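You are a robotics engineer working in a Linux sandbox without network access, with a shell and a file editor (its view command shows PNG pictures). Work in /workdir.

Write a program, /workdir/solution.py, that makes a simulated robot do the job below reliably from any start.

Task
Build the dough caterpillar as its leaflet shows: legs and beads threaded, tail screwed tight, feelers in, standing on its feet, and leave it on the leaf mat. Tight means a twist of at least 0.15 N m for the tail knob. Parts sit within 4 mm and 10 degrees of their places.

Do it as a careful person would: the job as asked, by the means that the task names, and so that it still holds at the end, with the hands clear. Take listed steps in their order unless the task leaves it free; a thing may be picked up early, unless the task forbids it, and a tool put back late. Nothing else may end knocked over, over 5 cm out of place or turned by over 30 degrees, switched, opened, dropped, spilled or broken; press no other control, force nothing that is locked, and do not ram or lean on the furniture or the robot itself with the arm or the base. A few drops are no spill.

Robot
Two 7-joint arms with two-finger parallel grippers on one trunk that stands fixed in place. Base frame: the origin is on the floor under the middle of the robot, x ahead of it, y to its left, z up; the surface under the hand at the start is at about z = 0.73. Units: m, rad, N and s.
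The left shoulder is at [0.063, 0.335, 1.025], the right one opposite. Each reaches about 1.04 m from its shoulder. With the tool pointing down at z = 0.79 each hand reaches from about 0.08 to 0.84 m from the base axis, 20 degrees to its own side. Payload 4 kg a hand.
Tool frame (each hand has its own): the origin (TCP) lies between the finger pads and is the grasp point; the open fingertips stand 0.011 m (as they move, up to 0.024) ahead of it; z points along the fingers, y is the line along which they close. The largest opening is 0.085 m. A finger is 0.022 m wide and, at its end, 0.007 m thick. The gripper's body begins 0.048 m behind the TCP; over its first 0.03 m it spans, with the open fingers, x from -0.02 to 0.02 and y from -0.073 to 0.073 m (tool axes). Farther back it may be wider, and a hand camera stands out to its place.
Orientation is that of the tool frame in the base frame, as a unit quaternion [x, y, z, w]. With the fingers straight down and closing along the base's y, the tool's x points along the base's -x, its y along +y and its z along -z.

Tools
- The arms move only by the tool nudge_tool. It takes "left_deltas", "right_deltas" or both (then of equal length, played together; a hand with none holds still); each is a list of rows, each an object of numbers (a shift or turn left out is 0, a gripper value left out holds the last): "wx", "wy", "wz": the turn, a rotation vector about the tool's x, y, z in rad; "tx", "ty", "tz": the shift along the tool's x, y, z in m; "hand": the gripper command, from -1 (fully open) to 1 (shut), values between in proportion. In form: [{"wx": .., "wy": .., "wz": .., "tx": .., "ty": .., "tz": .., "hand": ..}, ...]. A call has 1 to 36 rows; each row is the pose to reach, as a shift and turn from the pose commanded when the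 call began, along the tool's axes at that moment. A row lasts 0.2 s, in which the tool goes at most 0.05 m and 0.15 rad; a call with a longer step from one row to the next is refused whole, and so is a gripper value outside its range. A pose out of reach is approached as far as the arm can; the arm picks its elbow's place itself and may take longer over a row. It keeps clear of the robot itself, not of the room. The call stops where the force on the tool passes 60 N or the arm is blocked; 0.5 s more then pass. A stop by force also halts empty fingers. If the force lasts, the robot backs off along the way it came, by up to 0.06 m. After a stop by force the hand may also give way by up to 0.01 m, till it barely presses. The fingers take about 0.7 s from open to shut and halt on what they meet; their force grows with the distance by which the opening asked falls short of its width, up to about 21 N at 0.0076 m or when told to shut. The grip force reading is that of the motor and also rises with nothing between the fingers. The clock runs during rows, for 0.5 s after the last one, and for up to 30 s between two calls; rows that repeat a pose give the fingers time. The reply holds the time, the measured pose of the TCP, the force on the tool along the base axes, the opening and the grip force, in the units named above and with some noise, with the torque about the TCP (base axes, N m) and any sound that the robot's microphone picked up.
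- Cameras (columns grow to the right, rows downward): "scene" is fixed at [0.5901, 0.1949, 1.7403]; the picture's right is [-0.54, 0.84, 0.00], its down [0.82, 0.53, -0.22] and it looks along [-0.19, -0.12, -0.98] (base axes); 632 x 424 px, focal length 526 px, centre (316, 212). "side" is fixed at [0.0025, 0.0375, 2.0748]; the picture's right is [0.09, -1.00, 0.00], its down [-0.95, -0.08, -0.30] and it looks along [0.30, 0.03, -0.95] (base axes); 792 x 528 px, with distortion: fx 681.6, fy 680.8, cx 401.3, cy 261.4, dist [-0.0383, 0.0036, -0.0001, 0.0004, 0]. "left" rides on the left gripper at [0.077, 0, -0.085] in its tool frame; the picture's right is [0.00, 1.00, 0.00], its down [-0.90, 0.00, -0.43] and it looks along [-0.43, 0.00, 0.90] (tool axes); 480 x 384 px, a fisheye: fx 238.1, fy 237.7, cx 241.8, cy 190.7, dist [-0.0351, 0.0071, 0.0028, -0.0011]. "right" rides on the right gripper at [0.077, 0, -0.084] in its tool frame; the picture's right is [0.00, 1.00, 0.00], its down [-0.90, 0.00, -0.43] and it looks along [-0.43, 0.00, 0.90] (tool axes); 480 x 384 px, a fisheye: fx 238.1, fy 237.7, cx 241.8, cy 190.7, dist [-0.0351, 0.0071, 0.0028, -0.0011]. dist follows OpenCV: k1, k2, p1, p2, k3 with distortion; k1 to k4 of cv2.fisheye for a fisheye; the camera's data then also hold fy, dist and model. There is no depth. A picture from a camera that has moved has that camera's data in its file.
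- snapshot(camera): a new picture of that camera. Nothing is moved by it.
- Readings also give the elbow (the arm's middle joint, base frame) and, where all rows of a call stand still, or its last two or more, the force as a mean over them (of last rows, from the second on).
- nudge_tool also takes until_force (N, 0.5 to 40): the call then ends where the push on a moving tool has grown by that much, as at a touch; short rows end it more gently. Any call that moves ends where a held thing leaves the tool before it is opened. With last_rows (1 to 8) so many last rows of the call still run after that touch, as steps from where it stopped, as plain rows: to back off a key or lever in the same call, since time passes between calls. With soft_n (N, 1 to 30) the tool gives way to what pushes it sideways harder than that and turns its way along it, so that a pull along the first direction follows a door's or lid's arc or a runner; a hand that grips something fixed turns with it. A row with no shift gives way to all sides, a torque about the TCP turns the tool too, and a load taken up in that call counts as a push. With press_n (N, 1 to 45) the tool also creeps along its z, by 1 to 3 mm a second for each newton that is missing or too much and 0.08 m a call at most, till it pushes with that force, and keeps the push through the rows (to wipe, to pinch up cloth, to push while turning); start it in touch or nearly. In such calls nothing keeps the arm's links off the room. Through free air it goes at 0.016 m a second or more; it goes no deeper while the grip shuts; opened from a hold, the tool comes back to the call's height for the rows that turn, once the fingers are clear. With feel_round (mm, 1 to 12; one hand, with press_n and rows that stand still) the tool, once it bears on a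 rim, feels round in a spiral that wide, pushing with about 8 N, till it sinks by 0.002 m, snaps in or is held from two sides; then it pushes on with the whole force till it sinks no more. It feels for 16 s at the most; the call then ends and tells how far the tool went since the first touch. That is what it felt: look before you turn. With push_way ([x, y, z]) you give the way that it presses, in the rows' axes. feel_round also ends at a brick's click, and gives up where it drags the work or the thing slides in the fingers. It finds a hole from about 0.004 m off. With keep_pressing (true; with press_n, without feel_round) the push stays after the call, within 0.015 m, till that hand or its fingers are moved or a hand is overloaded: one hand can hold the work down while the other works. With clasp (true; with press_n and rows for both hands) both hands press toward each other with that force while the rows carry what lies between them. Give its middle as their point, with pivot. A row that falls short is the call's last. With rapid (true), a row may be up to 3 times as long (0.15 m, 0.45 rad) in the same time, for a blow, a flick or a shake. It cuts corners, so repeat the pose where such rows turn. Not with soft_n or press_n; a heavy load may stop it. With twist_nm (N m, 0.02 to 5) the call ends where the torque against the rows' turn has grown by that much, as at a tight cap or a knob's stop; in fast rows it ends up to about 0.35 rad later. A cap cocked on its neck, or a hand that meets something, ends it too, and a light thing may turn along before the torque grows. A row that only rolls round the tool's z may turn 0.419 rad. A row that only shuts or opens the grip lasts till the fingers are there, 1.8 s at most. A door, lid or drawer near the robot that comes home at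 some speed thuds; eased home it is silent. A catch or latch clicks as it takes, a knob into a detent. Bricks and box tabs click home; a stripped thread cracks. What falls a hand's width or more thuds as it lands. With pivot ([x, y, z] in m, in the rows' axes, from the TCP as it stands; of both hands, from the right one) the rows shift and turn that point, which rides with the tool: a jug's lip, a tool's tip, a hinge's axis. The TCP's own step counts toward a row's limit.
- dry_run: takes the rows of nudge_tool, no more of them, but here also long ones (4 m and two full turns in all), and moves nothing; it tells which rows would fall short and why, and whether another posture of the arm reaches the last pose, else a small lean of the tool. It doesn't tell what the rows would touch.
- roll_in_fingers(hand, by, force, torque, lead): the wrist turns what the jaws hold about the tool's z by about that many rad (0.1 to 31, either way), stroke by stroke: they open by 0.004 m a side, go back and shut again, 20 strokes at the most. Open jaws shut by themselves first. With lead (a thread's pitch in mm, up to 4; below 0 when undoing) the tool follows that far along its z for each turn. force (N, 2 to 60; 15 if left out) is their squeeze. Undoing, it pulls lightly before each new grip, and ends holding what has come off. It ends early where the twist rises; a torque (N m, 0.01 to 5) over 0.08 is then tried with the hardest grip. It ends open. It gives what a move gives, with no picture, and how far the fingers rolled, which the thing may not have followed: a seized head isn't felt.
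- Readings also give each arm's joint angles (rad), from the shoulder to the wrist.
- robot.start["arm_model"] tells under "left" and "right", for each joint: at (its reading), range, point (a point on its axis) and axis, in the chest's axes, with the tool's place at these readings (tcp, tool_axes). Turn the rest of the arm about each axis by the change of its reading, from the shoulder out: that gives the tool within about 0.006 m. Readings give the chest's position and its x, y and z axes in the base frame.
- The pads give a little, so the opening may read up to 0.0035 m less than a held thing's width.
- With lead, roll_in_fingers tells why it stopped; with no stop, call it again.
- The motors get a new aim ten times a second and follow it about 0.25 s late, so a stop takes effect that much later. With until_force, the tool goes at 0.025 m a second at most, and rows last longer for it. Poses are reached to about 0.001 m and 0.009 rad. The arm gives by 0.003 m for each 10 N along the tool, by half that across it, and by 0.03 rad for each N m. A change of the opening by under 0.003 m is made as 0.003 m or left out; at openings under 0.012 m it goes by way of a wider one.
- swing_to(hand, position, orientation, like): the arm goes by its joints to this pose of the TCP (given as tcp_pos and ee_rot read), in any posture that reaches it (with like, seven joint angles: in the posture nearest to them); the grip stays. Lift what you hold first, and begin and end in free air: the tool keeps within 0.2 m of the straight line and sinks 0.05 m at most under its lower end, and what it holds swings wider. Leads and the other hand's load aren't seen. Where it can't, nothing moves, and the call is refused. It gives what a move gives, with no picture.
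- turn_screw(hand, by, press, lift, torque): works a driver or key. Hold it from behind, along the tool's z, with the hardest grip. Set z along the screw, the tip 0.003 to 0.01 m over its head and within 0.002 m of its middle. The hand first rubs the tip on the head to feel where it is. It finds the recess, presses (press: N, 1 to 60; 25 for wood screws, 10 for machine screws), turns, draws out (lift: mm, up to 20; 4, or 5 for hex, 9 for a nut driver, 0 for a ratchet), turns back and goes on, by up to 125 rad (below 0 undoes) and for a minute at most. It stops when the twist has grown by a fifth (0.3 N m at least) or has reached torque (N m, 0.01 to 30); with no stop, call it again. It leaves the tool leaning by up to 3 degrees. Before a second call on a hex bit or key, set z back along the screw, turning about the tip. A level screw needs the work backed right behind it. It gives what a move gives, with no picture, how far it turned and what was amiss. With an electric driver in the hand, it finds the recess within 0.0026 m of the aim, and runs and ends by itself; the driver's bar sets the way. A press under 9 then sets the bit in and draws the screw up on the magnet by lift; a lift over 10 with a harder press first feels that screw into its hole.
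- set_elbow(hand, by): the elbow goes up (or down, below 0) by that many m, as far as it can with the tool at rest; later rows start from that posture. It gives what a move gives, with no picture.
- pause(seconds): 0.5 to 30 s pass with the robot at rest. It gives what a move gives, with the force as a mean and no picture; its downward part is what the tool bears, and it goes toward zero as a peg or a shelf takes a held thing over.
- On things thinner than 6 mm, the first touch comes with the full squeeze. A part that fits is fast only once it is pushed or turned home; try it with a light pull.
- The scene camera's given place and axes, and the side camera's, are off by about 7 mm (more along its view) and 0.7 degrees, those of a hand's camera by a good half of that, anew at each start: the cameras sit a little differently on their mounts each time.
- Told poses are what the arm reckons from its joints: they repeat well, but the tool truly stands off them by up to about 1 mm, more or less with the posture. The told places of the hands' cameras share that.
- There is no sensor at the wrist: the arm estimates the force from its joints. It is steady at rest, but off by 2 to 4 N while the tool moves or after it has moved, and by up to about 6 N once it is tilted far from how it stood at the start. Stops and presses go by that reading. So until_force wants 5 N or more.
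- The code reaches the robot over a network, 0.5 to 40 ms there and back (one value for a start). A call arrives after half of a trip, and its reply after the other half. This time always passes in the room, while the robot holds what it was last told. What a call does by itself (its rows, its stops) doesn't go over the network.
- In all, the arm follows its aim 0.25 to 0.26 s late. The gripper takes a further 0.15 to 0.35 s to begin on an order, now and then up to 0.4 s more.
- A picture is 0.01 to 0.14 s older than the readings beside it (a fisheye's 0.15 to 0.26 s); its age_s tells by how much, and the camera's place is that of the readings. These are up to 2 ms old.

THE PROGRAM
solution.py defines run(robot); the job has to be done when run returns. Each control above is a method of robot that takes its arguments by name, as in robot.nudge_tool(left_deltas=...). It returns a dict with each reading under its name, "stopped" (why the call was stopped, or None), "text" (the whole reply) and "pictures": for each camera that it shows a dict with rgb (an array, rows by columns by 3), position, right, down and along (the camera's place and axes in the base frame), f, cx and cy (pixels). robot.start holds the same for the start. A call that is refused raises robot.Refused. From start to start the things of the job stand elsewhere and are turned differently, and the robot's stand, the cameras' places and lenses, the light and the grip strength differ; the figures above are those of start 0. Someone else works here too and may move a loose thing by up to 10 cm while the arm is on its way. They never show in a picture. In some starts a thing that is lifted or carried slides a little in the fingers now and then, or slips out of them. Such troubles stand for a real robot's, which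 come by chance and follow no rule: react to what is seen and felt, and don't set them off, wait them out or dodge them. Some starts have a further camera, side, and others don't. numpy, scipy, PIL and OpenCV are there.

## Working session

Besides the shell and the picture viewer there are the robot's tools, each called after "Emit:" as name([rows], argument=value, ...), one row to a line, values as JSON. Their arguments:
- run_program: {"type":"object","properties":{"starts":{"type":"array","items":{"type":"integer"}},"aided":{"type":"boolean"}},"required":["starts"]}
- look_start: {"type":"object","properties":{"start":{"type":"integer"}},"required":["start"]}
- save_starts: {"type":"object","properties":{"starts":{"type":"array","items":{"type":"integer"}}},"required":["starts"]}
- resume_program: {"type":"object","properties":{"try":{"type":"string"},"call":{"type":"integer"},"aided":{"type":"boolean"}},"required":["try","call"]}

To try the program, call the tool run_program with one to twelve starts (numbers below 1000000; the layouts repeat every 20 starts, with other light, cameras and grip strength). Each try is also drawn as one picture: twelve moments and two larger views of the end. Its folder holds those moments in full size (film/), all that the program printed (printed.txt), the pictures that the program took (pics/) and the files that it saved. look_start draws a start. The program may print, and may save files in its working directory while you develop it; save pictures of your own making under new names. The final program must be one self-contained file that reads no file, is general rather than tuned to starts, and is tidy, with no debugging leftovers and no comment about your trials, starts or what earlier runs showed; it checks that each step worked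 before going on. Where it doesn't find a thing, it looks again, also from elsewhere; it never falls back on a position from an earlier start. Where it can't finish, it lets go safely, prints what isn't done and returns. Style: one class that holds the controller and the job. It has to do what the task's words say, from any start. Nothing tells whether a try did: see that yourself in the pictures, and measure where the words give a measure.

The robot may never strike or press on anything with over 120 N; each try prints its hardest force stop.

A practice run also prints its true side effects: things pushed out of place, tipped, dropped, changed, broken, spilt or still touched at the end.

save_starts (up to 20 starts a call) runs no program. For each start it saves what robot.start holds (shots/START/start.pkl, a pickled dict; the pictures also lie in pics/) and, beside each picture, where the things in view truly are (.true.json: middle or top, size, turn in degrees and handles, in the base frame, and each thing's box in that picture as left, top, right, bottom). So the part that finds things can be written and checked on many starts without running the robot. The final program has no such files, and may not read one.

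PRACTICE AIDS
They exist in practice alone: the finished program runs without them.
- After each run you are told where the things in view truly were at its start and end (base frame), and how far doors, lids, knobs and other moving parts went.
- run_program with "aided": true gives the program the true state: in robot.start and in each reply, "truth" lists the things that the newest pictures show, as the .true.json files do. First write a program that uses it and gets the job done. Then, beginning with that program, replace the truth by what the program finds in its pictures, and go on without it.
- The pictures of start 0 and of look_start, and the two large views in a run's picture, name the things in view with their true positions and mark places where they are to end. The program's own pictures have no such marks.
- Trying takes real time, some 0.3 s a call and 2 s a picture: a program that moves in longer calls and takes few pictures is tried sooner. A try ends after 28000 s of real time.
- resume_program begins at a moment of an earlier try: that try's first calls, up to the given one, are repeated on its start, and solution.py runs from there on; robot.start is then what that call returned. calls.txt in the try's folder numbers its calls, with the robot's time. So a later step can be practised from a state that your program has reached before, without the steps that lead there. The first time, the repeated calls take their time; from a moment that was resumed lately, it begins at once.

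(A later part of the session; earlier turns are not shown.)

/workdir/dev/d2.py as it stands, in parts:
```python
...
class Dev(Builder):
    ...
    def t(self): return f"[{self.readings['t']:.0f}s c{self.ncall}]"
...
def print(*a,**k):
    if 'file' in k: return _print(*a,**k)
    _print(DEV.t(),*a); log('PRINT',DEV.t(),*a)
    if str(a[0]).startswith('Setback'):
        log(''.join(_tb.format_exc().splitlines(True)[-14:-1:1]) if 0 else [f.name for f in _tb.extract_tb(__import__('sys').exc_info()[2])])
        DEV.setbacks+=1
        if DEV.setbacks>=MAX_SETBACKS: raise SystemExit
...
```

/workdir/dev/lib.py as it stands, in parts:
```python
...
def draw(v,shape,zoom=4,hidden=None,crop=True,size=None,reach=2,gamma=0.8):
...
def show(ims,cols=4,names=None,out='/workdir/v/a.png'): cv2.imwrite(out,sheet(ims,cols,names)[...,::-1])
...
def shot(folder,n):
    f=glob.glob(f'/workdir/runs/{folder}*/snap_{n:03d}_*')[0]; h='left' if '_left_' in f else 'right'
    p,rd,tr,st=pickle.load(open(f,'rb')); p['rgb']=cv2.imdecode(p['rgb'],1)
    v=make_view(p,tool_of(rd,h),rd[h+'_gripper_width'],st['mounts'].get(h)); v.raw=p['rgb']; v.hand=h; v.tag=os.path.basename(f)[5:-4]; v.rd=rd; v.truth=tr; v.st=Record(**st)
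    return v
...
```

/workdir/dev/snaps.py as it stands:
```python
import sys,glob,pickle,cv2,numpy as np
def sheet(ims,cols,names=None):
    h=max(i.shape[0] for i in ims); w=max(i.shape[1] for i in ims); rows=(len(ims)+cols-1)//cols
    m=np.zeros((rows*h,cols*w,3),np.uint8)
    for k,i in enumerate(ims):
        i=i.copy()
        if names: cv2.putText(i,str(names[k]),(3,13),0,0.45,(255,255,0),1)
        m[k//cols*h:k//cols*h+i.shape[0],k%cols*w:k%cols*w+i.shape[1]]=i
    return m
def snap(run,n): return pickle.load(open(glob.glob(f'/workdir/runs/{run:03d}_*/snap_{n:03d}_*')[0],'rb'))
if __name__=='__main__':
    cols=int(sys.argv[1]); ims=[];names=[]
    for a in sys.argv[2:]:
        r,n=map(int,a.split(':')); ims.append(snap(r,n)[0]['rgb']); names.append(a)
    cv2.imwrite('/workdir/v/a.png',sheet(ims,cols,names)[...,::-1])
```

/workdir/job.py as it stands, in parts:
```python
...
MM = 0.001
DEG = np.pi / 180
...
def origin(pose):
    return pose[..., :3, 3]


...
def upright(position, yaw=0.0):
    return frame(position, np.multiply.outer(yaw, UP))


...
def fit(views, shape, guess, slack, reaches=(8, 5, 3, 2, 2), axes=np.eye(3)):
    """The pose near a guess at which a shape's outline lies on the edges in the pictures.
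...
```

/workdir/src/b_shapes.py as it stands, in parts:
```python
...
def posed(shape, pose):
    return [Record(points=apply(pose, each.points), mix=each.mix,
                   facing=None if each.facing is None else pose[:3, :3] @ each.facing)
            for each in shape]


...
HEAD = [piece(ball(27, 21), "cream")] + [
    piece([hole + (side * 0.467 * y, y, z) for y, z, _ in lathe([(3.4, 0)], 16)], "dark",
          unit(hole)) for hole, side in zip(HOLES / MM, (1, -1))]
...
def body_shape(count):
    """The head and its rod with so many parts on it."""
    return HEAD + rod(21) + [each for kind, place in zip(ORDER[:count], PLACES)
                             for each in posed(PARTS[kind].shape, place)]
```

```bash
cd /workdir && cat runs/021_start1/printed.txt | cut -c1-200 | head -30; grep -n -i "sound\|crack\|stopp" runs/021_start1/log.txt | head; grep -n -i "sound\|crack\|stopp" runs/021_start4/log.txt | head; sed -n 50,66p runs/021_start1/calls.txt | cut -c1-260; grep "off \[" runs/021_start1/log.txt | grep -v travel | head -20; grep "off \[" runs/021_start4/log.txt | grep -v travel | head -20
```

```text
[2271s c1052] Not done: setting up the head, threading the legs and beads, screwing the tail tight, standing it on its feet on the mat, putting in the feelers
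50 83.4 s snapshot
51 85.1 s nudge_tool
52 85.8 s nudge_tool
53 86.8 s pause
54 86.8 s snapshot
55 87.9 s nudge_tool
56 90.8 s nudge_tool
57 92.1 s nudge_tool
58 93.1 s nudge_tool
59 100.6 s nudge_tool
60 107.1 s nudge_tool
61 108.2 s nudge_tool
62 109.9 s nudge_tool
63 111.2 s nudge_tool
64 116.0 s nudge_tool
65 119.3 s nudge_tool
66 121.0 s nudge_tool
      off [108s c61] shift_work<set_head right [-0.4 -0.1 -4.3  0.1 -0.  -0. ] q [ 0.57  0.85 -0.58  0.89  0.42  1.5   2.13]
      off [487s c235] shift_work<set_head right [-0.2  0.1 -4.2  0.1 -0.  -0. ] q [ 0.52  0.88 -0.74  0.89  0.55  1.53  2.07]
      off [490s c237] rest<survey right [-0.2 -1.2  1.1 -0.   0.  -0. ] q [ 0.58  0.86 -0.73  0.62  0.54  1.77  2.15]
      off [495s c238] go_to_lookout<rest right [ 0.5 -0.   2.   0.1  0.   0.1] q [ 0.46  0.47 -0.21  1.13  0.09  1.55 -0.27]
      off [738s c350] shift_work<set_head right [ 1.   0.7 -1.  -0.1  0.  -0.5] q [ 0.51  0.89 -0.77  0.89  0.57  1.54  2.07]
      off [740s c351] shift_work<set_head right [ 0.9  0.6 -5.  -0.2 -0.1 -0.1] q [ 0.51  0.89 -0.77  0.9   0.57  1.53  2.06]
      off [929s c438] shift_work<set_head right [ 0.1  0.  -4.2  0.   0.  -0. ] q [ 0.5   0.89 -0.78  0.89  0.58  1.54  2.06]
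      off [1062s c499] go_to_lookout<rest right [ 1.5  0.  -0.7 -0.1 -0.2 -0. ] q [ 0.42  0.48 -0.27  1.11  0.12  1.57 -0.29]
      off [1182s c554] shift_work<set_head right [ 0.2  0.2 -4.  -0.1 -0.1  0.1] q [ 0.52  0.88 -0.74  0.89  0.55  1.52  2.07]
      off [1813s c844] shift_work<set_head right [-0.   0.  -4.3 -0.2  0.2  0.1] q [ 0.5   0.89 -0.77  0.89  0.57  1.54  2.06]
      off [1816s c846] rest<survey right [ 0.2 -0.3  1.5 -0.   0.3  0.1] q [ 0.58  0.87 -0.76  0.62  0.56  1.78  2.14]
      off [2067s c960] shift_work<set_head right [-0.3  0.3 -4.4 -0.1 -0.1 -0.2] q [ 0.5   0.89 -0.78  0.89  0.58  1.54  2.06]
      off [2258s c1047] shift_work<set_head right [ 0.4  0.5 -3.7 -0.1  0.1 -0. ] q [ 0.52  0.88 -0.73  0.89  0.54  1.53  2.07]
      off [335s c165] take_top<set_head right [ 0.8 -0.3  1.4  0.1 -0.1  0. ] q [ 0.93  0.78  0.41  0.78 -0.28  1.63 -2.65]
      off [2001s c927] rest<survey right [ 0.8  1.  -1.3 -0.2 -0.   0.1] q [ 0.57  0.86 -0.78  0.63  0.57  1.77  2.14]
      off [2041s c948] take_top<set_head right [ 0.5 -1.  -1.   0.1  0.1  0.1] q [ 0.89  0.77  0.31  0.76 -0.21  1.63 -2.69]
```

```bash
cd /workdir && grep -h "grip \[" runs/021_start1/log.txt | awk '{print $(NF-1), $NF}' | tr '\n' ';'; echo; grep -h "grip \[" runs/021_start4/log.txt | awk '{print $(NF-1), $NF}' | tr '\n' ';'; echo; grep -h "grip \[" runs/021_start0/log.txt | awk '{print $(NF-1), $NF}' | tr '\n' ';'; echo; cat shots/1/pics/000_scene.true.json | head -c 2500
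```

```text
0.0077 25.6;0.0077 26.2;0.0071 25.6;0.0071 25.3;0.0071 25.7;0.0071 25.9;0.0071 25.3;0.0071 26.2;0.0071 25.4;0.0071 25.8;0.0071 25.3;0.0071 25.8;0.0071 26.2;0.0071 26.0;0.0071 25.8;0.0071 25.4;0.0071 25.7;0.0071 25.9;0.0071 26.0;0.0071 26.1;0.0071 25.9;0.0071 25.2;0.0071 25.7;0.0071 25.8;0.0071 25.9;0.0071 25.5;0.0071 25.5;0.0071 25.6;0.0071 25.8;0.0071 26.1;0.0071 25.5;0.0071 25.0;0.0071 25.6;0.0071 25.7;0.0071 25.7;0.0071 26.2;
0.0075 25.9;0.0075 25.9;0.0073 26.3;0.0075 26.2;0.0073 26.0;0.0073 25.9;0.0073 26.4;0.0073 25.7;0.0073 25.8;0.0075 25.8;0.0073 25.7;0.0075 26.1;0.0075 25.0;0.0075 26.0;0.0073 25.6;0.0073 25.9;0.0075 25.8;0.0073 25.4;0.0073 25.9;0.0073 25.7;0.0075 25.8;0.0073 25.6;0.0073 25.5;0.0075 26.0;0.0075 25.9;0.0073 26.0;0.0073 25.8;0.0075 26.0;0.0073 25.8;0.0075 25.6;0.0073 25.9;0.0075 25.9;0.0073 25.9;0.0075 26.2;
0.0083 20.6;0.0281 20.6;0.0281 20.8;0.0396 2.6;0.0583 0.1;0.0392 2.3;0.0281 20.5;0.0281 20.6;0.0396 2.5;
{"time_s": 0.0, "things": [{"name": "leaf mat", "top": [0.535, 0.04, 0.732], "size": [0.4, 0.2], "yaw": -90.0}, {"name": "caterpillar head", "centre": [0.506, 0.079, 0.864], "size": [0.054, 0.054, 0.265], "yaw": 24.0, "tilt": 0, "foot_top_z": [0.732, 0.997], "box": [307, 167, 336, 237]}, {"name": "leg piece", "centre": [0.355, 0.091, 0.735], "size": [0.048, 0.058, 0.01], "yaw": -37.0, "tilt": 0, "foot_top_z": [0.73, 0.74], "box": [303, 285, 336, 320]}, {"name": "dough bead", "centre": [0.316, 0.009, 0.748], "size": [0.044, 0.044, 0.036], "yaw": 88.0, "tilt": 0, "foot_top_z": [0.73, 0.766], "box": [350, 313, 376, 340]}, {"name": "dough bead", "centre": [0.558, 0.318, 0.748], "size": [0.044, 0.044, 0.036], "yaw": 84.0, "tilt": 0, "foot_top_z": [0.73, 0.766], "box": [181, 184, 206, 208]}, {"name": "leg piece", "centre": [0.346, -0.2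, 0.735], "size": [0.048, 0.058, 0.01], "yaw": 35.0, "tilt": 0, "foot_top_z": [0.73, 0.74], "box": [458, 290, 493, 325]}, {"name": "dough bead", "centre": [0.377, -0.03, 0.748], "size": [0.044, 0.044, 0.036], "yaw": 90.0, "tilt": 0, "foot_top_z": [0.73, 0.766], "box": [371, 279, 396, 305]}, {"name": "dough bead", "centre": [0.331, 0.192, 0.748], "size": [0.044, 0.044, 0.036], "yaw": 122.0, "tilt": 0, "foot_top_z": [0.73, 0.766], "box": [244, 305, 271, 331]}, {"name": "leg piece", "centre": [0.451, 0.362, 0.735], "size": [0.048, 0.058, 0.01], "yaw": 134.0, "tilt": 0, "foot_top_z": [0.73, 0.74], "box": [146, 240, 181, 273]}, {"name": "dough bead", "centre": [0.376, -0.115, 0.748], "size": [0.044, 0.044, 0.036], "yaw": 100.0, "tilt": 0, "foot_top_z": [0.73, 0.766], "box": [426, 282, 444, 305]}, {"name": "feeler", "centre": [0.624, 0.357, 0.765], "size": [0.015, 0.015, 0.059], "yaw": 108.0, "tilt": 0, "foot_top_z": [0.735, 0.794], "box": [166, 151, 176, 165]}, {"name": "feeler", "centre": [0.638, 0.312, 0.765], "size": [0.015, 0.015, 0.059], "yaw": 108.0, "tilt": 0, "foot_top_z": [0.735, 0.794], "box": [192, 144, 201, 158]}, {"name": "tail knob", "centre": [0.605, -0.236, 0.747], "size": [0.032, 0.032, 0.034], "yaw": -98.0, "tilt": 0, "foot_top_z": [0.73, 0.763], "box": [481, 169, 495, 184]}, {"name": "door lever", "centre": [0.089, 0.522, 1.021], "handles": [[0.058, 0.444, 1.022]], "moves": "turns", "axis": [0.0, -1.0, 0.0], "pivot": [0.128, 0.502, 1.02], "now": -0.0, "shut_open": [0.0, 40.0]}, {"name": "feeler block", "centre": [0.631, 0.334, 0.741], "size": [0.09, 0.04, 0.022], "yaw": -72.0, "tilt": 0, "foot_top_z": [0.73, 0.752], "
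```

```bash
cd /workdir && printf 'def run(robot):\n    print(robot.start["t"])\n' > solution.py; head -40 runs/021_start4/log.txt | cut -c1-200
```

```text
    look 0 [18s c11] left calibrate<survey
    look 1 [20s c13] right calibrate<survey
    look 2 [21s c15] left survey<survey
    look 3 [22s c17] right survey<survey
SURVEY [22s c17] 00:28:19 count 0 body [560.77  41.5  752.83] 0.0 squared False tight False feelers [] mat [534.6  38.    0.5] leaflet -0.058 next ['setting up the head']
PRINT [31s c19] Setback: the right hand fell short.
['build', 'set_head', 'take_top', 'travel', 'move', 'play', 'play']
    look 4 [42s c26] left survey<survey
    look 5 [43s c28] right survey<survey
SURVEY [43s c28] 00:28:37 count 0 body [560.77  41.5  752.83] 0.0 squared False tight False feelers [] mat [534.6  38.    0.5] leaflet -0.058 next ['setting up the head']
PRINT [52s c30] Setback: the right hand fell short.
['build', 'set_head', 'take_top', 'travel', 'move', 'play', 'play']
    look 6 [64s c37] left survey<survey
    look 7 [65s c39] right survey<survey
SURVEY [65s c39] 00:28:55 count 0 body [560.77  41.5  752.83] 0.0 squared False tight False feelers [] mat [534.6  38.    0.5] leaflet -0.058 next ['setting up the head']
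    look 8 [81s c44] right take_top<set_head
    look 9 [89s c48] right take_top<set_head
      fit find_top score 0.67 shift [0.49 0.88 0.4 ] turn [0.04 0.06 0.  ] -> [561.31  42.41 997.23]
      grip [94s c51] right close_on 0 -> 0.0075 25.9
      [115s c60] swing_to go_to_lookout<rest right [0.4701, -0.1699, 1.1103] F [1.2, 0.9, -0.3] w 0.0853 []
    look 10 [116s c62] left survey<survey
    look 11 [117s c64] right survey<survey
SURVEY [117s c64] 00:29:47 count 0 body [489.07  97.63 753.  ] 0.5 squared False tight False feelers [] mat [534.6  38.    0.5] leaflet -0.058 next ['setting up the head']
    look 12 [129s c68] right face_head<find_turn
      fit face_head score 0.56 shift [-0.06  0.03 -0.14] turn [-0.02 -0.    0.  ] -> [489.02  97.67 752.86]
      turn 65.0 [([0.488, 0.097, 0.864], 0.0)]
      off [139s c70] travel<take_top right [-0.  -0.5 -1.5  0.2 -0.3 -0.1] q [ 1.09  0.74  0.56  0.88 -0.36  1.6  -2.67]
    look 13 [142s c73] right take_top<set_head
    look 14 [145s c77] right take_top<set_head
      fit find_top score 0.64 shift [-1.79  0.12  0.51] turn [0.02 0.03 0.01] -> [487.23  97.79 997.38]
      grip [150s c80] right close_on 0 -> 0.0075 25.9
    look 15 [179s c91] left survey<survey
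    look 16 [180s c93] right survey<survey
SURVEY [180s c93] 00:30:50 count 0 body [489.07  97.63 753.  ] 0.5 squared False tight False feelers [] mat [534.6  38.    0.5] leaflet -0.058 next ['setting up the head']
    look 17 [192s c97] right face_head<find_turn
      fit face_head score 0.51 shift [-0.31 -1.09 -0.22] turn [-0.01  0.    0.  ] -> [488.76  96.55 752.78]
      turn 65.0 [([0.487, 0.097, 0.864], -90.0)]
    look 18 [205s c102] right take_top<set_head
    look 19 [208s c106] right take_top<set_head
      fit find_top score 0.58 shift [-2.29  0.22  0.45] turn [ 0.01  0.15 -0.  ] -> [486.47  96.77 997.23]
```

Emit:
resume_program(try="021_start1", call=39)

```text
start 1: the program ran to its end; ended at 58 s after 0 calls; force stops 0; side effects: grub head broken; picture: runs/022_start1/film.png
truly, at the start (base frame, m): leaf mat top [0.535, 0.04, 0.732], turned -90.0 degrees; caterpillar head middle [0.506, 0.079, 0.864], turned 24.0 degrees; leg piece middle [0.355, 0.091, 0.735], turned -37.0 degrees; dough bead middle [0.316, 0.009, 0.748], turned 88.0 degrees; dough bead middle [0.558, 0.318, 0.748], turned 84.0 degrees; leg piece middle [0.346, -0.2, 0.735], turned 35.0 degrees; dough bead middle [0.377, -0.03, 0.748], turned 90.0 degrees; dough bead middle [0.331, 0.192, 0.748], turned 122.0 degrees; leg piece middle [0.451, 0.362, 0.735], turned 134.0 degrees; dough bead middle [0.376, -0.115, 0.748], turned 100.0 degrees; feeler middle [0.624, 0.357, 0.765], turned 108.0 degrees; feeler middle [0.638, 0.312, 0.765], turned 108.0 degrees; tail knob middle [0.605, -0.236, 0.747], turned -98.0 degrees; door lever middle [0.089, 0.522, 1.021], turned to -0.0 degrees (shut 0.0, open 40.0); feeler block middle [0.631, 0.334, 0.741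], turned -72.0 degrees
truly, at the end (base frame, m): leaf mat top [0.535, 0.04, 0.732], turned -90.0 degrees; caterpillar head middle [0.488, 0.101, 0.864], turned 0.0 degrees; leg piece middle [0.355, 0.091, 0.735], turned -37.0 degrees; dough bead middle [0.316, 0.009, 0.748], turned 88.0 degrees; dough bead middle [0.558, 0.318, 0.748], turned 84.0 degrees; leg piece middle [0.346, -0.2, 0.735], turned 35.0 degrees; dough bead middle [0.377, -0.03, 0.748], turned 90.0 degrees; dough bead middle [0.331, 0.192, 0.748], turned 122.0 degrees; leg piece middle [0.451, 0.362, 0.735], turned 134.0 degrees; dough bead middle [0.376, -0.115, 0.748], turned 100.0 degrees; feeler middle [0.624, 0.357, 0.765], turned 108.0 degrees; feeler middle [0.638, 0.312, 0.765], turned 108.0 degrees; tail knob middle [0.605, -0.236, 0.747], turned -98.0 degrees; feeler block middle [0.631, 0.334, 0.741], turned -72.0 degrees; heart middle [0.467, -0.383, 0.739], turned -80.0 degrees; door lever middle [0.089, 0.522, 1.021], turned to -0.0 degrees (shut 0.0, open 40.0)
truly, parts that move: door lever turns from 0 (shut) to 40 (open) degrees: -0 at the start, -0 to -0 on the way, -0 at the end
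58.0
```

Emit:
resume_program(try="021_start1", call=29)

```text
start 1: the program ran to its end; ended at 42 s after 0 calls; force stops 0; side effects: grub head broken; grub head is still touched; picture: runs/023_start1/film.png
truly, at the start (base frame, m): leaf mat top [0.535, 0.04, 0.732], turned -90.0 degrees; caterpillar head middle [0.506, 0.079, 0.864], turned 24.0 degrees; leg piece middle [0.355, 0.091, 0.735], turned -37.0 degrees; dough bead middle [0.316, 0.009, 0.748], turned 88.0 degrees; dough bead middle [0.558, 0.318, 0.748], turned 84.0 degrees; leg piece middle [0.346, -0.2, 0.735], turned 35.0 degrees; dough bead middle [0.377, -0.03, 0.748], turned 90.0 degrees; dough bead middle [0.331, 0.192, 0.748], turned 122.0 degrees; leg piece middle [0.451, 0.362, 0.735], turned 134.0 degrees; dough bead middle [0.376, -0.115, 0.748], turned 100.0 degrees; feeler middle [0.624, 0.357, 0.765], turned 108.0 degrees; feeler middle [0.638, 0.312, 0.765], turned 108.0 degrees; tail knob middle [0.605, -0.236, 0.747], turned -98.0 degrees; door lever middle [0.089, 0.522, 1.021], turned to -0.0 degrees (shut 0.0, open 40.0); feeler block middle [0.631, 0.334, 0.741], turned -72.0 degrees
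truly, at the end (base frame, m): leaf mat top [0.535, 0.04, 0.732], turned -90.0 degrees; caterpillar head middle [0.506, 0.079, 0.865], turned -1.0 degrees; leg piece middle [0.355, 0.091, 0.735], turned -37.0 degrees; dough bead middle [0.316, 0.009, 0.748], turned 88.0 degrees; dough bead middle [0.558, 0.318, 0.748], turned 84.0 degrees; leg piece middle [0.346, -0.2, 0.735], turned 35.0 degrees; dough bead middle [0.377, -0.03, 0.748], turned 90.0 degrees; dough bead middle [0.331, 0.192, 0.748], turned 122.0 degrees; leg piece middle [0.451, 0.362, 0.735], turned 134.0 degrees; dough bead middle [0.376, -0.115, 0.748], turned 100.0 degrees; feeler middle [0.624, 0.357, 0.765], turned 108.0 degrees; feeler middle [0.638, 0.312, 0.765], turned 108.0 degrees; tail knob middle [0.605, -0.236, 0.747], turned -98.0 degrees; dough caterpillar leaflet middle [0.763, 0.049, 0.863], turned -92.0 degrees; feeler block middle [0.631, 0.334, 0.741], turned -72.0 degrees; door lever middle [0.089, 0.522, 1.021], turned to -0.0 degrees (shut 0.0, open 40.0)
truly, parts that move: door lever turns from 0 (shut) to 40 (open) degrees: -0 at the start, -0 to -0 on the way, -0 at the end
41.9
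```

```bash
cd /workdir && cat > /tmp/a.py <<'E'
exec(open('dev/lib.py').read())
ims=[];names=[]
import re
for f,n in (('021_start0',None),('021_start1',8),('021_start1',13),('021_start1',18),('021_start1',28),('021_start4',12),('021_start4',17),('021_start4',22)):
    if n is None: n=int(glob.glob(f'runs/{f}/snap_*face_head*')[0].split('snap_')[1][:3])
    v=shot(f,n); t=[t for t in v.truth if 'head' in t['name']][0]
    P=upright([*t['centre'][:2],0.753],t['yaw']*DEG)
    ims.append(draw(v,posed(HEAD,P),size=400,gamma=1)); names.append(f"{f} {n} yaw {t['yaw']}")
show(ims,4,names)
E
python3 /tmp/a.py
```

```text
(no output)
```

View /workdir/v/a.png

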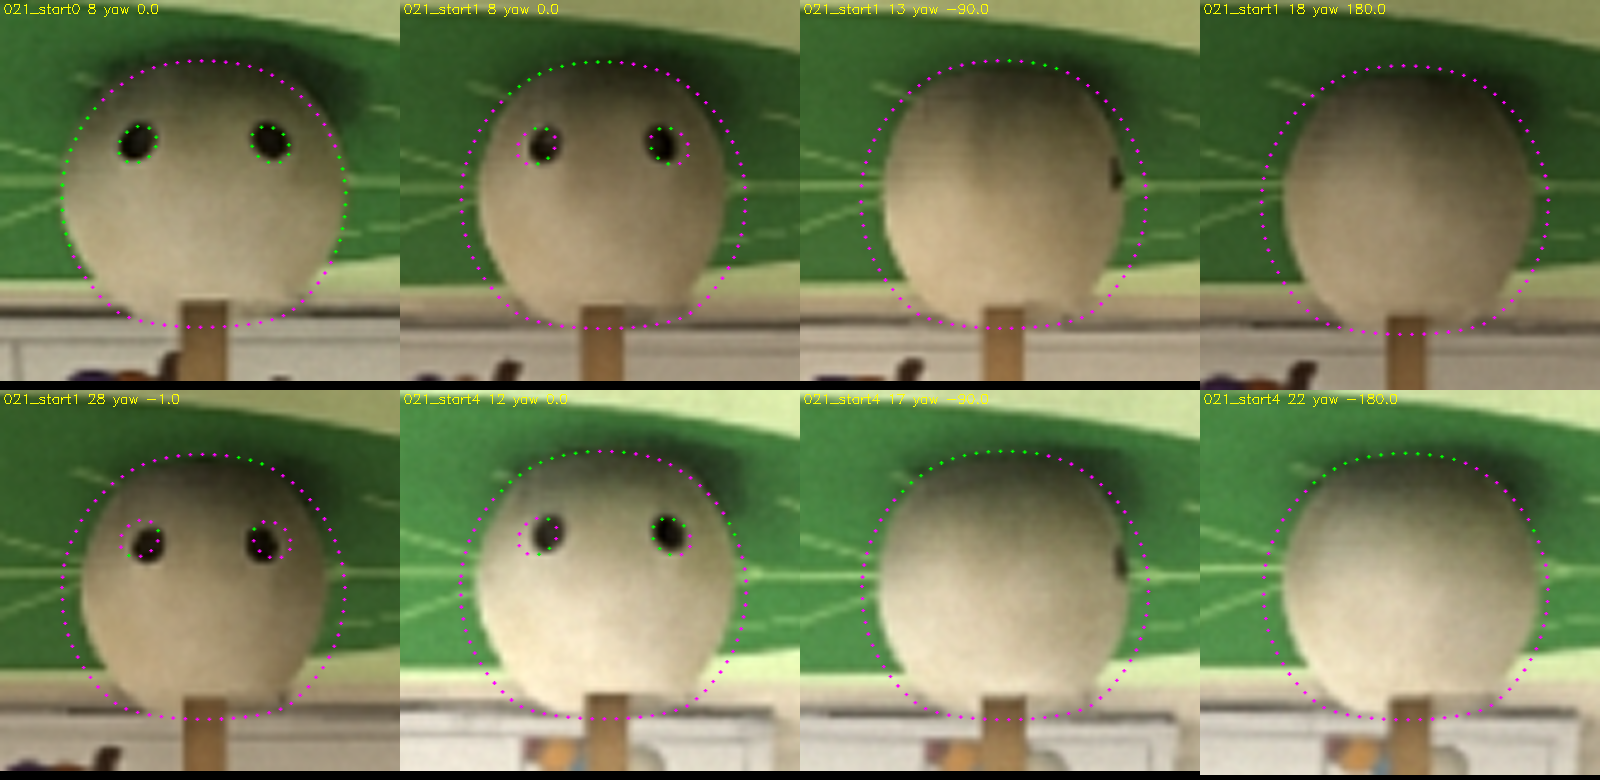

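```bash
cd /workdir && grep -n "SURVEY\|is_there\|PRINT" runs/021_start0/log.txt | cut -c1-170 | head -40; cat > /tmp/a.py <<'E'
exec(open('dev/lib.py').read())
fs=sorted(glob.glob('runs/021_start0/snap_*survey-survey*'))
ns=[int(f.split('snap_')[1][:3]) for f in fs]
ims=[];names=[]
for n in ns[::2]:
    vs=[shot('021_start0',n),shot('021_start0',n+1)]; st=vs[0].st
    if st.body is None: continue
    out=[]
    for c in (st.count,st.count+1):
        p,s=fit(vs,body_shape(c),st.body,(6,6,.5,.1,.1,6 if c else .1))
        out.append((c,round(s,2),[round(fit([v],body_shape(c),p,(.1,)*6,(2,))[1],2) for v in vs],((origin(p)-origin(st.body))/MM).round(1)))
    print(n,*out)
    if n in(ns[-2],56,46):
        for v in vs: ims.append(draw(v,posed(body_shape(c),p),size=560,gamma=1)); names.append(v.tag[:12])
show(ims[:4],4,names)
E
python3 /tmp/a.py
```

```text
5:SURVEY [21s c17] 00:28:19 count 0 body [523.51  -5.52 752.82] -0.0 squared False tight False feelers [] mat [534.6  39.3   0. ] leaflet 0.074 next ['setting up the head
12:SURVEY [61s c41] 00:28:54 count 0 body [489.62  99.29 753.  ] 0.0 squared False tight False feelers [] mat [534.6  39.3   0. ] leaflet 0.074 next ['setting up the head
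18:SURVEY [88s c54] 00:29:20 count 0 body [489.14 100.1  752.68] 0.3 squared True tight False feelers [] mat [534.6  39.3   0. ] leaflet 0.074 next ['threading the legs a
33:SURVEY [134s c79] 00:30:10 count 0 body [489.14 100.1  752.68] 0.3 squared True tight False feelers [] mat [534.6  39.3   0. ] leaflet 0.074 next ['threading the legs 
52:      is_there brown z 0.779 score 0.60 cover [0.61 0.56] dz -1.5 True
53:SURVEY [199s c113] 00:31:20 count 1 body [489.27  99.74 753.42] 0.3 squared True tight False feelers [] mat [534.6  39.3   0. ] leaflet 0.074 next ['threading the legs
74:      is_there blue z 0.803 score 0.80 cover [0.93 0.88] dz -1.0 True
75:SURVEY [262s c144] 00:32:59 count 2 body [490.93  99.8  753.96] 0.3 squared True tight False feelers [] mat [534.6  39.3   0. ] leaflet 0.074 next ['threading the legs
96:      is_there orange z 0.839 score 0.87 cover [0.97 0.88] dz -0.9 True
97:SURVEY [323s c175] 00:34:51 count 3 body [490.48 101.78 754.2 ] 0.3 squared True tight False feelers [] mat [534.6  39.3   0. ] leaflet 0.074 next ['threading the legs
112:SURVEY [356s c198] 00:36:00 count 3 body [490.48 101.78 754.2 ] 0.3 squared True tight False feelers [] mat [534.6  39.3   0. ] leaflet 0.074 next ['threading the leg
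130:      is_there brown z 0.862 score 0.66 cover [0.5  0.71] dz -1.5 False
131:      is_there brown z 0.868 score 0.57 cover [0.56 0.73] dz -6.3 True
132:SURVEY [414s c231] 00:38:04 count 4 body [490.74 101.83 753.75] 0.3 squared True tight False feelers [] mat [534.6  39.3   0. ] leaflet 0.074 next ['threading the leg
163:PRINT [564s c300] Setback: no head is to be seen.
171:PRINT [632s c332] Setback: no head is to be seen.
179:PRINT [700s c364] Setback: no head is to be seen.
187:PRINT [767s c396] Setback: no head is to be seen.
6 (0, np.float64(0.8), [np.float64(0.71), np.float64(0.89)], array([ 0.1, -1. , -0.2])) (1, np.float64(0.66), [np.float64(0.57), np.float64(0.77)], array([ 0.3, -1.7, -0.1]))
9 (0, np.float64(0.79), [np.float64(0.66), np.float64(0.91)], array([ 0.9, -3.2, -0.1])) (1, np.float64(0.65), [np.float64(0.56), np.float64(0.76)], array([ 0.9, -3.2, -0.1]))
14 (0, np.float64(0.79), [np.float64(0.68), np.float64(0.9)], array([ 0.7, -2.8, -0.2])) (1, np.float64(0.66), [np.float64(0.57), np.float64(0.76)], array([ 0.8, -3. , -0.1]))
21 (0, np.float64(0.75), [np.float64(0.66), np.float64(0.86)], array([ 1.6, -2.6, -0.1])) (1, np.float64(0.72), [np.float64(0.7), np.float64(0.74)], array([ 1.6,  0.4, -0.2]))
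28 (1, np.float64(0.67), [np.float64(0.67), np.float64(0.68)], array([-0.3,  2.9, -0.1])) (2, np.float64(0.72), [np.float64(0.73), np.float64(0.73)], array([-0.2,  2.2, -0.1]))
35 (2, np.float64(0.57), [np.float64(0.56), np.float64(0.58)], array([-0. ,  0. , -0.1])) (3, np.float64(0.68), [np.float64(0.67), np.float64(0.69)], array([ 0. , -0.4, -0.3]))
40 (3, np.float64(0.67), [np.float64(0.67), np.float64(0.67)], array([-0. , -0.4, -0.3])) (4, np.float64(0.52), [np.float64(0.52), np.float64(0.52)], array([-0.1,  0.1, -0.2]))
47 (3, np.float64(0.58), [np.float64(0.57), np.float64(0.6)], array([-0.2, -0.5, -0.2])) (4, np.float64(0.6), [np.float64(0.54), np.float64(0.68)], array([-0.2, -1.8, -0.5]))
56 (4, np.float64(0.49), [np.float64(0.48), np.float64(0.49)], array([-0.4, -0.3, -0.3])) (5, np.float64(0.58), [np.float64(0.57), np.float64(0.58)], array([-0.4, -0.5, -0.5]))
62 (4, np.float64(0.49), [np.float64(0.47), np.float64(0.53)], array([-0.2, -1.3, -0.4])) (5, np.float64(0.58), [np.float64(0.56), np.float64(0.61)], array([-0.2, -1.2, -0.5]))
68 (4, np.float64(0.5), [np.float64(0.48), np.float64(0.52)], array([-0.2, -0.8, -0.4])) (5, np.float64(0.59), [np.float64(0.58), np.float64(0.6)], array([-0.3, -0.7, -0.5]))
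74 (4, np.float64(0.48), [np.float64(0.49), np.float64(0.48)], array([-0.3, -0.3, -0.3])) (5, np.float64(0.57), [np.float64(0.58), np.float64(0.57)], array([-0.3, -0.5, -0.5]))
```

View /workdir/v/a.png

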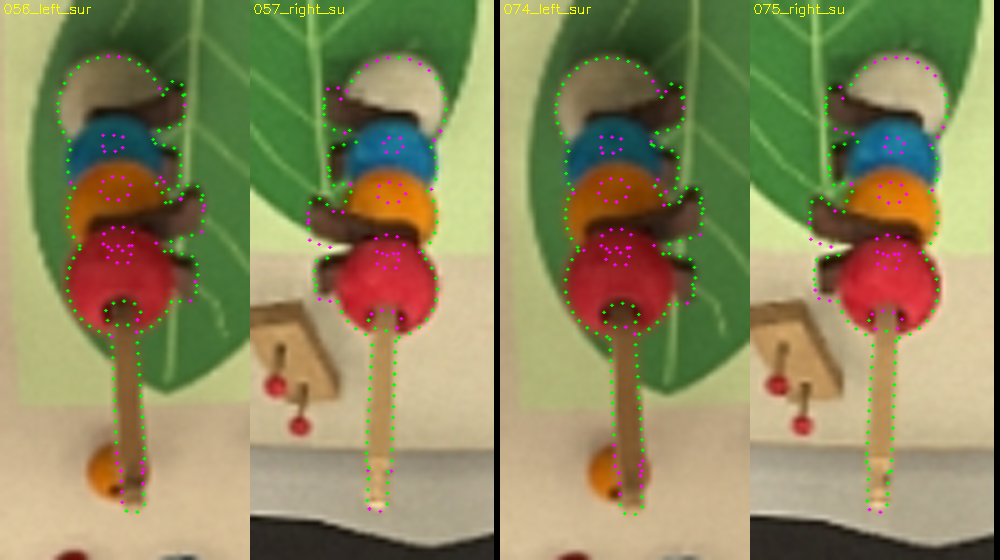

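```bash
cd /workdir && sed -n 18,162p runs/021_start0/log.txt | grep -v "is_there" | cut -c1-210
```

```text
SURVEY [88s c54] 00:29:20 count 0 body [489.14 100.1  752.68] 0.3 squared True tight False feelers [] mat [534.6  39.3   0. ] leaflet 0.074 next ['threading the legs and beads']
      find_parts leg 2 views: [([326.9, -227.1], -5, 'up'), ([376.4, 316.2], -172, 'up'), ([346.6, 104.0], -10, 'up')]
    plan leg right cost 1.7 from [346.64 103.99] heading -10 lean 0 to [ 589.66 -100.7   812.  ] heading 0 
    plan leg right cost 6.6 from [346.64 103.99] heading -10 lean 40 to [ 489.14  100.1  1011.68] heading 0 high
    plan leg right cost 1.7 from [346.64 103.99] heading -10 lean 0 to [ 589.66 -100.7   812.  ] heading 0 
    look 11 [102s c59] right fetch<put_by
      find_parts leg 1 views: [([346.8, 102.5], -11, 'up'), ([375.6, 314.2], -172, 'up'), ([327.3, -227.0], -5, 'up')]
      fit pick_up score 0.81 shift [ 0.    0.01 -0.01] turn [ 0.    0.   -0.03] -> [346.8  102.51 734.97]
    look 12 [108s c63] right pick_up<fetch
      fit pick_up score 0.76 shift [0.05 0.2  0.49] turn [-0.    0.01 -0.07] -> [346.85 102.71 735.47]
      grip [111s c65] right pick_up 0.0 -> 0.0281 20.6
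    look 13 [114s c68] right look_at_load<look_at_load
      held [ 0.1  0.   1.  -0.   0.2  0. ] change [ 0.1  0.   0.  -0.   0.2  0. ] w 0.0281 true-est [-0.    1.01 -0.97] tilt 0 yaw 0.0 vs 0
    look 14 [133s c77] left survey<survey
    look 15 [134s c79] right survey<survey
SURVEY [134s c79] 00:30:10 count 0 body [489.14 100.1  752.68] 0.3 squared True tight False feelers [] mat [534.6  39.3   0. ] leaflet 0.074 next ['threading the legs and beads']
      find_parts leg 2 views: [([326.7, -227.5], -5, 'up'), ([376.4, 316.2], -172, 'up'), ([590.9, -101.8], 0, 'up')]
    plan leg right cost 4.7 from [ 590.85 -101.8 ] heading 0 lean 40 to [ 489.14  100.1  1011.68] heading 0 
    look 16 [148s c84] right fetch<thread
      find_parts leg 1 views: [([591.8, -100.3], 1, 'up')]
      fit pick_up score 0.83 shift [-0.08 -0.02  0.09] turn [-0.  -0.   0.1] -> [ 591.73 -100.36  735.17]
    look 17 [153s c88] right pick_up<fetch
      fit pick_up score 0.79 shift [-2.07 -0.    2.59] turn [-0.    0.02 -0.23] -> [ 589.66 -100.36  737.75]
      grip [155s c90] right pick_up 0.0 -> 0.0281 20.8
    look 18 [161s c94] right look_at_load<look_at_load
      held [-0.6  0.  -0.5 -0.   0.3  0. ] change [ 0.   0.  -0.  -0.   0.3  0. ] w 0.0281 true-est [ 1.79  0.4  -0.76] tilt 0 yaw 0.0 vs 0
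    look 19 [164s c97] right look_at_load<look_at_load
      held [-0.6  0.  -0.4 -0.1  0.6  0. ] change [ 0.  -0.   0.  -0.   0.3  0. ] w 0.0281 true-est [ 1.68  0.3  -0.84] tilt 0 yaw 0.0 vs 0
      fit find_top score 0.84 shift [ 0.12 -0.37  0.74] turn [-0.06  0.06 -0.03] -> [489.27  99.74 997.42]
    look 20 [166s c100] right look_at_load<look_at_load
      held [-0.6  0.  -0.4 -0.1  0.7  0. ] change [ 0.   0.   0.  -0.   0.2 -0. ] w 0.0281 true-est [ 0.87  0.28 -0.93] tilt 0 yaw 0.0 vs 0
      [196s c109] swing_to go_to_lookout<rest right [0.4706, -0.1701, 1.1103] F [0.3, 0.2, -1.1] w 0.0853 []
    look 21 [198s c111] left survey<survey
    look 22 [199s c113] right survey<survey
SURVEY [199s c113] 00:31:20 count 1 body [489.27  99.74 753.42] 0.3 squared True tight False feelers [] mat [534.6  39.3   0. ] leaflet 0.074 next ['threading the legs and beads']
      find_parts blue 2 views: [([356.1, -30.8], -2, 'up'), ([315.4, 179.6], -2, 'up')]
    plan blue right cost 0.8 from [356.14 -30.84] heading 88 lean 0 to [ 589.66 -100.7   825.  ] heading 90 
    plan blue left cost 1.8 from [356.14 -30.84] heading -92 lean 40 to [ 489.27   99.74 1025.42] heading -90 
    plan blue left cost 1.8 from [356.14 -30.84] heading -92 lean 40 to [ 489.27   99.74 1025.42] heading -90 
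    look 23 [220s c117] left fetch<thread
      find_parts blue 1 views: [([356.7, -30.0], 1, 'up')]
      fit pick_up score 0.77 shift [0.01 0.07 0.08] turn [-0.  0.  0.] -> [356.72 -29.95 748.18]
    look 24 [225s c121] left pick_up<fetch
      fit pick_up score 0.66 shift [0.24 0.95 1.12] turn [-0.  0. -0.] -> [356.96 -29.01 749.31]
      grip [227s c123] left pick_up 0.038 -> 0.0396 2.6
    look 25 [232s c127] left look_at_load<look_at_load
      held [ 3.7 -0.3 -1.9  0.1 -6.7  0. ] change [ 3.4 -0.3 -1.2  0.1 -6.7  0. ] w 0.0396 true-est [ 0.69  2.81 -0.33] tilt 0 yaw 95.0 vs -90
    look 26 [235s c130] left look_at_load<look_at_load
      held [ 3.7 -0.3 -1.9  0.1 -6.7  0. ] change [ 0. -0.  0. -0.  0.  0.] w 0.0396 true-est [ 0.1   2.49 -0.41] tilt 6 yaw 95.0 vs -90
      fit find_top score 0.82 shift [1.66 0.06 0.53] turn [-0.1   0.02 -0.03] -> [490.93  99.8  997.96]
    look 27 [238s c133] left look_at_load<look_at_load
      held [ 3.7 -0.2 -1.9  0.1 -6.7  0. ] change [ 0.   0.1 -0.   0.   0.  -0. ] w 0.0396 true-est [0.15 2.82 0.16] tilt 7 yaw 95.0 vs -90
      grip [251s c137] left rest 0.0576 -> 0.0583 0.1
    look 28 [260s c142] left survey<survey
    look 29 [262s c144] right survey<survey
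SURVEY [262s c144] 00:32:59 count 2 body [490.93  99.8  753.96] 0.3 squared True tight False feelers [] mat [534.6  39.3   0. ] leaflet 0.074 next ['threading the legs and beads']
      find_parts orange 2 views: [([439.7, 284.1], 0, 'up'), ([503.3, -219.0], 1, 'up')]
    plan orange right cost 0.6 from [ 503.28 -218.99] heading 91 lean 0 to [ 589.66 -100.7   825.  ] heading 90 
    plan orange left cost 1.7 from [439.72 284.12] heading 150 lean 40 to [ 490.93   99.8  1025.96] heading -120 
    plan orange left cost 1.7 from [439.72 284.12] heading 150 lean 40 to [ 490.93   99.8  1025.96] heading -120 
    look 30 [282s c148] left fetch<thread
      find_parts orange 1 views: [([439.6, 284.3], 0, 'up')]
      fit pick_up score 0.83 shift [ 0.09 -0.03  0.13] turn [0. 0. 0.] -> [439.7  284.3  748.26]
    look 31 [286s c152] left pick_up<fetch
      fit pick_up score 0.76 shift [ 0.32 -0.25  0.37] turn [-0. -0.  0.] -> [440.02 284.05 748.64]
      grip [288s c154] left pick_up 0.038 -> 0.0392 2.3
    look 32 [296s c158] left look_at_load<look_at_load
      held [ 0.9 -0.1 -1.9  0.  -4.5 -0. ] change [ 1.3 -0.1 -1.8  0.  -4.5 -0. ] w 0.0389 true-est [ 0.58  0.92 -0.18] tilt 0 yaw -168.0 vs -120
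    look 33 [299s c161] left look_at_load<look_at_load
      held [ 0.9 -0.1 -1.9  0.  -4.5 -0. ] change [0. 0. 0. 0. 0. 0.] w 0.0389 true-est [ 0.85  0.8  -0.02] tilt 4 yaw -168.0 vs -120
      fit find_top score 0.79 shift [-0.44  1.99  0.25] turn [-0.04 -0.08 -0.06] -> [490.48 101.78 998.2 ]
    look 34 [302s c164] left look_at_load<look_at_load
      held [ 1.  -0.2 -1.9  0.  -4.4 -0. ] change [ 0. -0. -0.  0.  0.  0.] w 0.0389 true-est [0.7  1.01 0.01] tilt 4 yaw -168.0 vs -120
      off [319s c170] go_to_lookout<rest left [-1.4  0.3  0.7 -0.1  0.1 -0.1] q [ 0.46  0.24  0.58  1.41 -0.13  1.53 -1.46]
    look 35 [322s c173] left survey<survey
    look 36 [323s c175] right survey<survey
SURVEY [323s c175] 00:34:51 count 3 body [490.48 101.78 754.2 ] 0.3 squared True tight False feelers [] mat [534.6  39.3   0. ] leaflet 0.074 next ['threading the legs and beads']
      find_parts leg 2 views: [([326.5, -227.0], -4, 'up'), ([376.4, 315.2], -173, 'up')]
    plan leg right cost 3.1 from [ 326.46 -226.98] heading 176 lean 0 to [ 589.66 -100.7   812.  ] heading -180 
    plan leg left cost 5.6 from [376.43 315.21] heading -173 lean 40 to [ 490.48  101.78 1013.2 ] heading 0 high
    plan leg right cost 3.1 from [ 326.46 -226.98] heading 176 lean 0 to [ 589.66 -100.7   812.  ] heading -180 
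    look 37 [332s c179] right fetch<put_by
      find_parts leg 1 views: [([326.0, -226.0], -5, 'up')]
      fit pick_up score 0.81 shift [-0.    0.01  0.02] turn [ 0.   -0.    0.04] -> [ 325.96 -225.99  735.04]
    look 38 [336s c183] right pick_up<fetch
      fit pick_up score 0.64 shift [-0.1   0.25  0.64] turn [ 0.   -0.01 -0.15] -> [ 325.87 -225.74  735.68]
      grip [338s c185] right pick_up 0.0 -> 0.0281 20.5
    look 39 [342s c188] right look_at_load<look_at_load
      held [-0.7  0.  -0.2 -0.1 -0.4 -0.2] change [-0.2  0.   0.1 -0.1 -0.4 -0.2] w 0.0281 true-est [ 0.59  0.28 -1.13] tilt 0 yaw -1.0 vs -0
    look 40 [355s c196] left survey<survey
    look 41 [356s c198] right survey<survey
SURVEY [356s c198] 00:36:00 count 3 body [490.48 101.78 754.2 ] 0.3 squared True tight False feelers [] mat [534.6  39.3   0. ] leaflet 0.074 next ['threading the legs and beads']
      find_parts leg 2 views: [([376.4, 315.2], -173, 'up'), ([589.9, -101.4], 0, 'up')]
    plan leg right cost 5.2 from [ 589.95 -101.42] heading -0 lean 40 to [ 490.48  101.78 1013.2 ] heading 0 high
    look 42 [371s c203] right fetch<thread
      find_parts leg 1 views: [([591.7, -100.7], 0, 'up')]
      fit pick_up score 0.82 shift [-0.04  0.01  0.04] turn [-0.    0.   -0.03] -> [ 591.66 -100.7   735.08]
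    look 43 [375s c207] right pick_up<fetch
      fit pick_up score 0.77 shift [-1.71 -0.01  2.2 ] turn [ 0.    0.01 -0.06] -> [ 589.95 -100.71  737.28]
      grip [377s c209] right pick_up 0.0 -> 0.0281 20.6
    look 44 [384s c213] right look_at_load<look_at_load
      held [ 0.1 -0.   0.2  0.   0.2 -0. ] change [ 0.1 -0.   0.2  0.   0.2 -0. ] w 0.0281 true-est [ 0.35  0.13 -0.36] tilt 0 yaw 0.0 vs 0
    look 45 [386s c216] right look_at_load<look_at_load
      held [ 0.2 -0.   0.2 -0.   0.4  0. ] change [ 0.  -0.   0.1 -0.   0.2  0. ] w 0.0281 true-est [-0.24 -0.1  -0.58] tilt 0 yaw 0.0 vs 0
      fit find_top score 0.71 shift [ 0.26  0.04 -0.46] turn [-0.03 -0.03 -0.04] -> [490.74 101.83 997.75]
    look 46 [389s c219] right look_at_load<look_at_load
      held [ 0.2 -0.   0.3  0.   0.5 -0. ] change [ 0.  -0.   0.   0.   0.1 -0. ] w 0.0281 true-est [ 0.05  0.47 -0.39] tilt 0 yaw 0.0 vs 0
    look 47 [413s c229] left survey<survey
    look 48 [414s c231] right survey<survey
SURVEY [414s c231] 00:38:04 count 4 body [490.74 101.83 753.75] 0.3 squared True tight False feelers [] mat [534.6  39.3   0. ] leaflet 0.074 next ['threading the legs and beads']
      find_parts red 2 views: [([378.0, -120.4], -2, 'up')]
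    plan red right cost 0.7 from [ 378.04 -120.42] heading 88 lean 0 to [ 589.66 -100.7   825.  ] heading 90 
    plan red right cost 1.6 from [ 378.04 -120.42] heading 178 lean 40 to [ 490.74  101.83 1025.75] heading 120 
    plan red right cost 1.6 from [ 378.04 -120.42] heading 178 lean 40 to [ 490.74  101.83 1025.75] heading 120 
    look 49 [435s c235] right fetch<thread
      find_parts red 1 views: [([381.3, -119.9], 47, 'LYING')]
    plan red right cost 9.2 from [ 381.26 -119.87] heading 47 lean 50 to [ 490.74  101.83 1025.75] heading 90 
    look 50 [444s c239] right fetch<thread
      find_parts red 1 views: [([378.7, -119.9], 2, 'up')]
    plan red right cost 1.9 from [ 378.7  -119.91] heading -58 lean 40 to [ 490.74  101.83 1025.75] heading -30 
    look 51 [460s c244] right fetch<thread
      find_parts red 1 views: [([379.0, -119.7], 0, 'up')]
      fit pick_up score 0.75 shift [-0.01  0.01  0.06] turn [-0. -0.  0.] -> [ 378.95 -119.71  748.12]
    look 52 [464s c248] right pick_up<fetch
      fit pick_up score 0.67 shift [-0.24  0.3   0.5 ] turn [-0. -0.  0.] -> [ 378.71 -119.41  748.62]
      grip [467s c250] right pick_up 0.038 -> 0.0396 2.5
      off [470s c251] deliver<thread right [-0.9 -1.2  0.6 -0.2  0.3  0.1] q [1.26 0.43 0.19 1.59 0.66 1.23 1.28]
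    look 53 [473s c254] right look_at_load<look_at_load
      held [ 3.2 -0.  -0.4  0.  -4.7  0. ] change [ 3.1 -0.  -0.7  0.  -4.7  0. ] w 0.0392 true-est [-2.21  0.99  0.57] tilt 0 yaw 116.0 vs -30
    look 54 [476s c257] right look_at_load<look_at_load
      held [ 3.2 -0.  -0.3  0.  -4.7  0. ] change [0. 0. 0. 0. 0. 0.] w 0.0392 true-est [-1.46  1.22 -0.04] tilt 5 yaw 116.0 vs -30
      fit find_top score 0.77 shift [-0.18 -0.13  0.4 ] turn [-0.08  0.02 -0.07] -> [490.56 101.7  998.15]
    look 55 [478s c260] right look_at_load<look_at_load
      held [ 3.2 -0.  -0.3  0.  -4.7  0. ] change [ 0. -0. -0.  0.  0.  0.] w 0.0392 true-est [-1.61  1.58  0.59] tilt 5 yaw 116.0 vs -30
    look 56 [501s c270] left survey<survey
    look 57 [502s c272] right survey<survey
    look 58 [508s c276] left search<survey
    look 59 [519s c282] right search<survey
    look 60 [534s c289] left search<survey
    look 61 [555s c297] right search<survey
```

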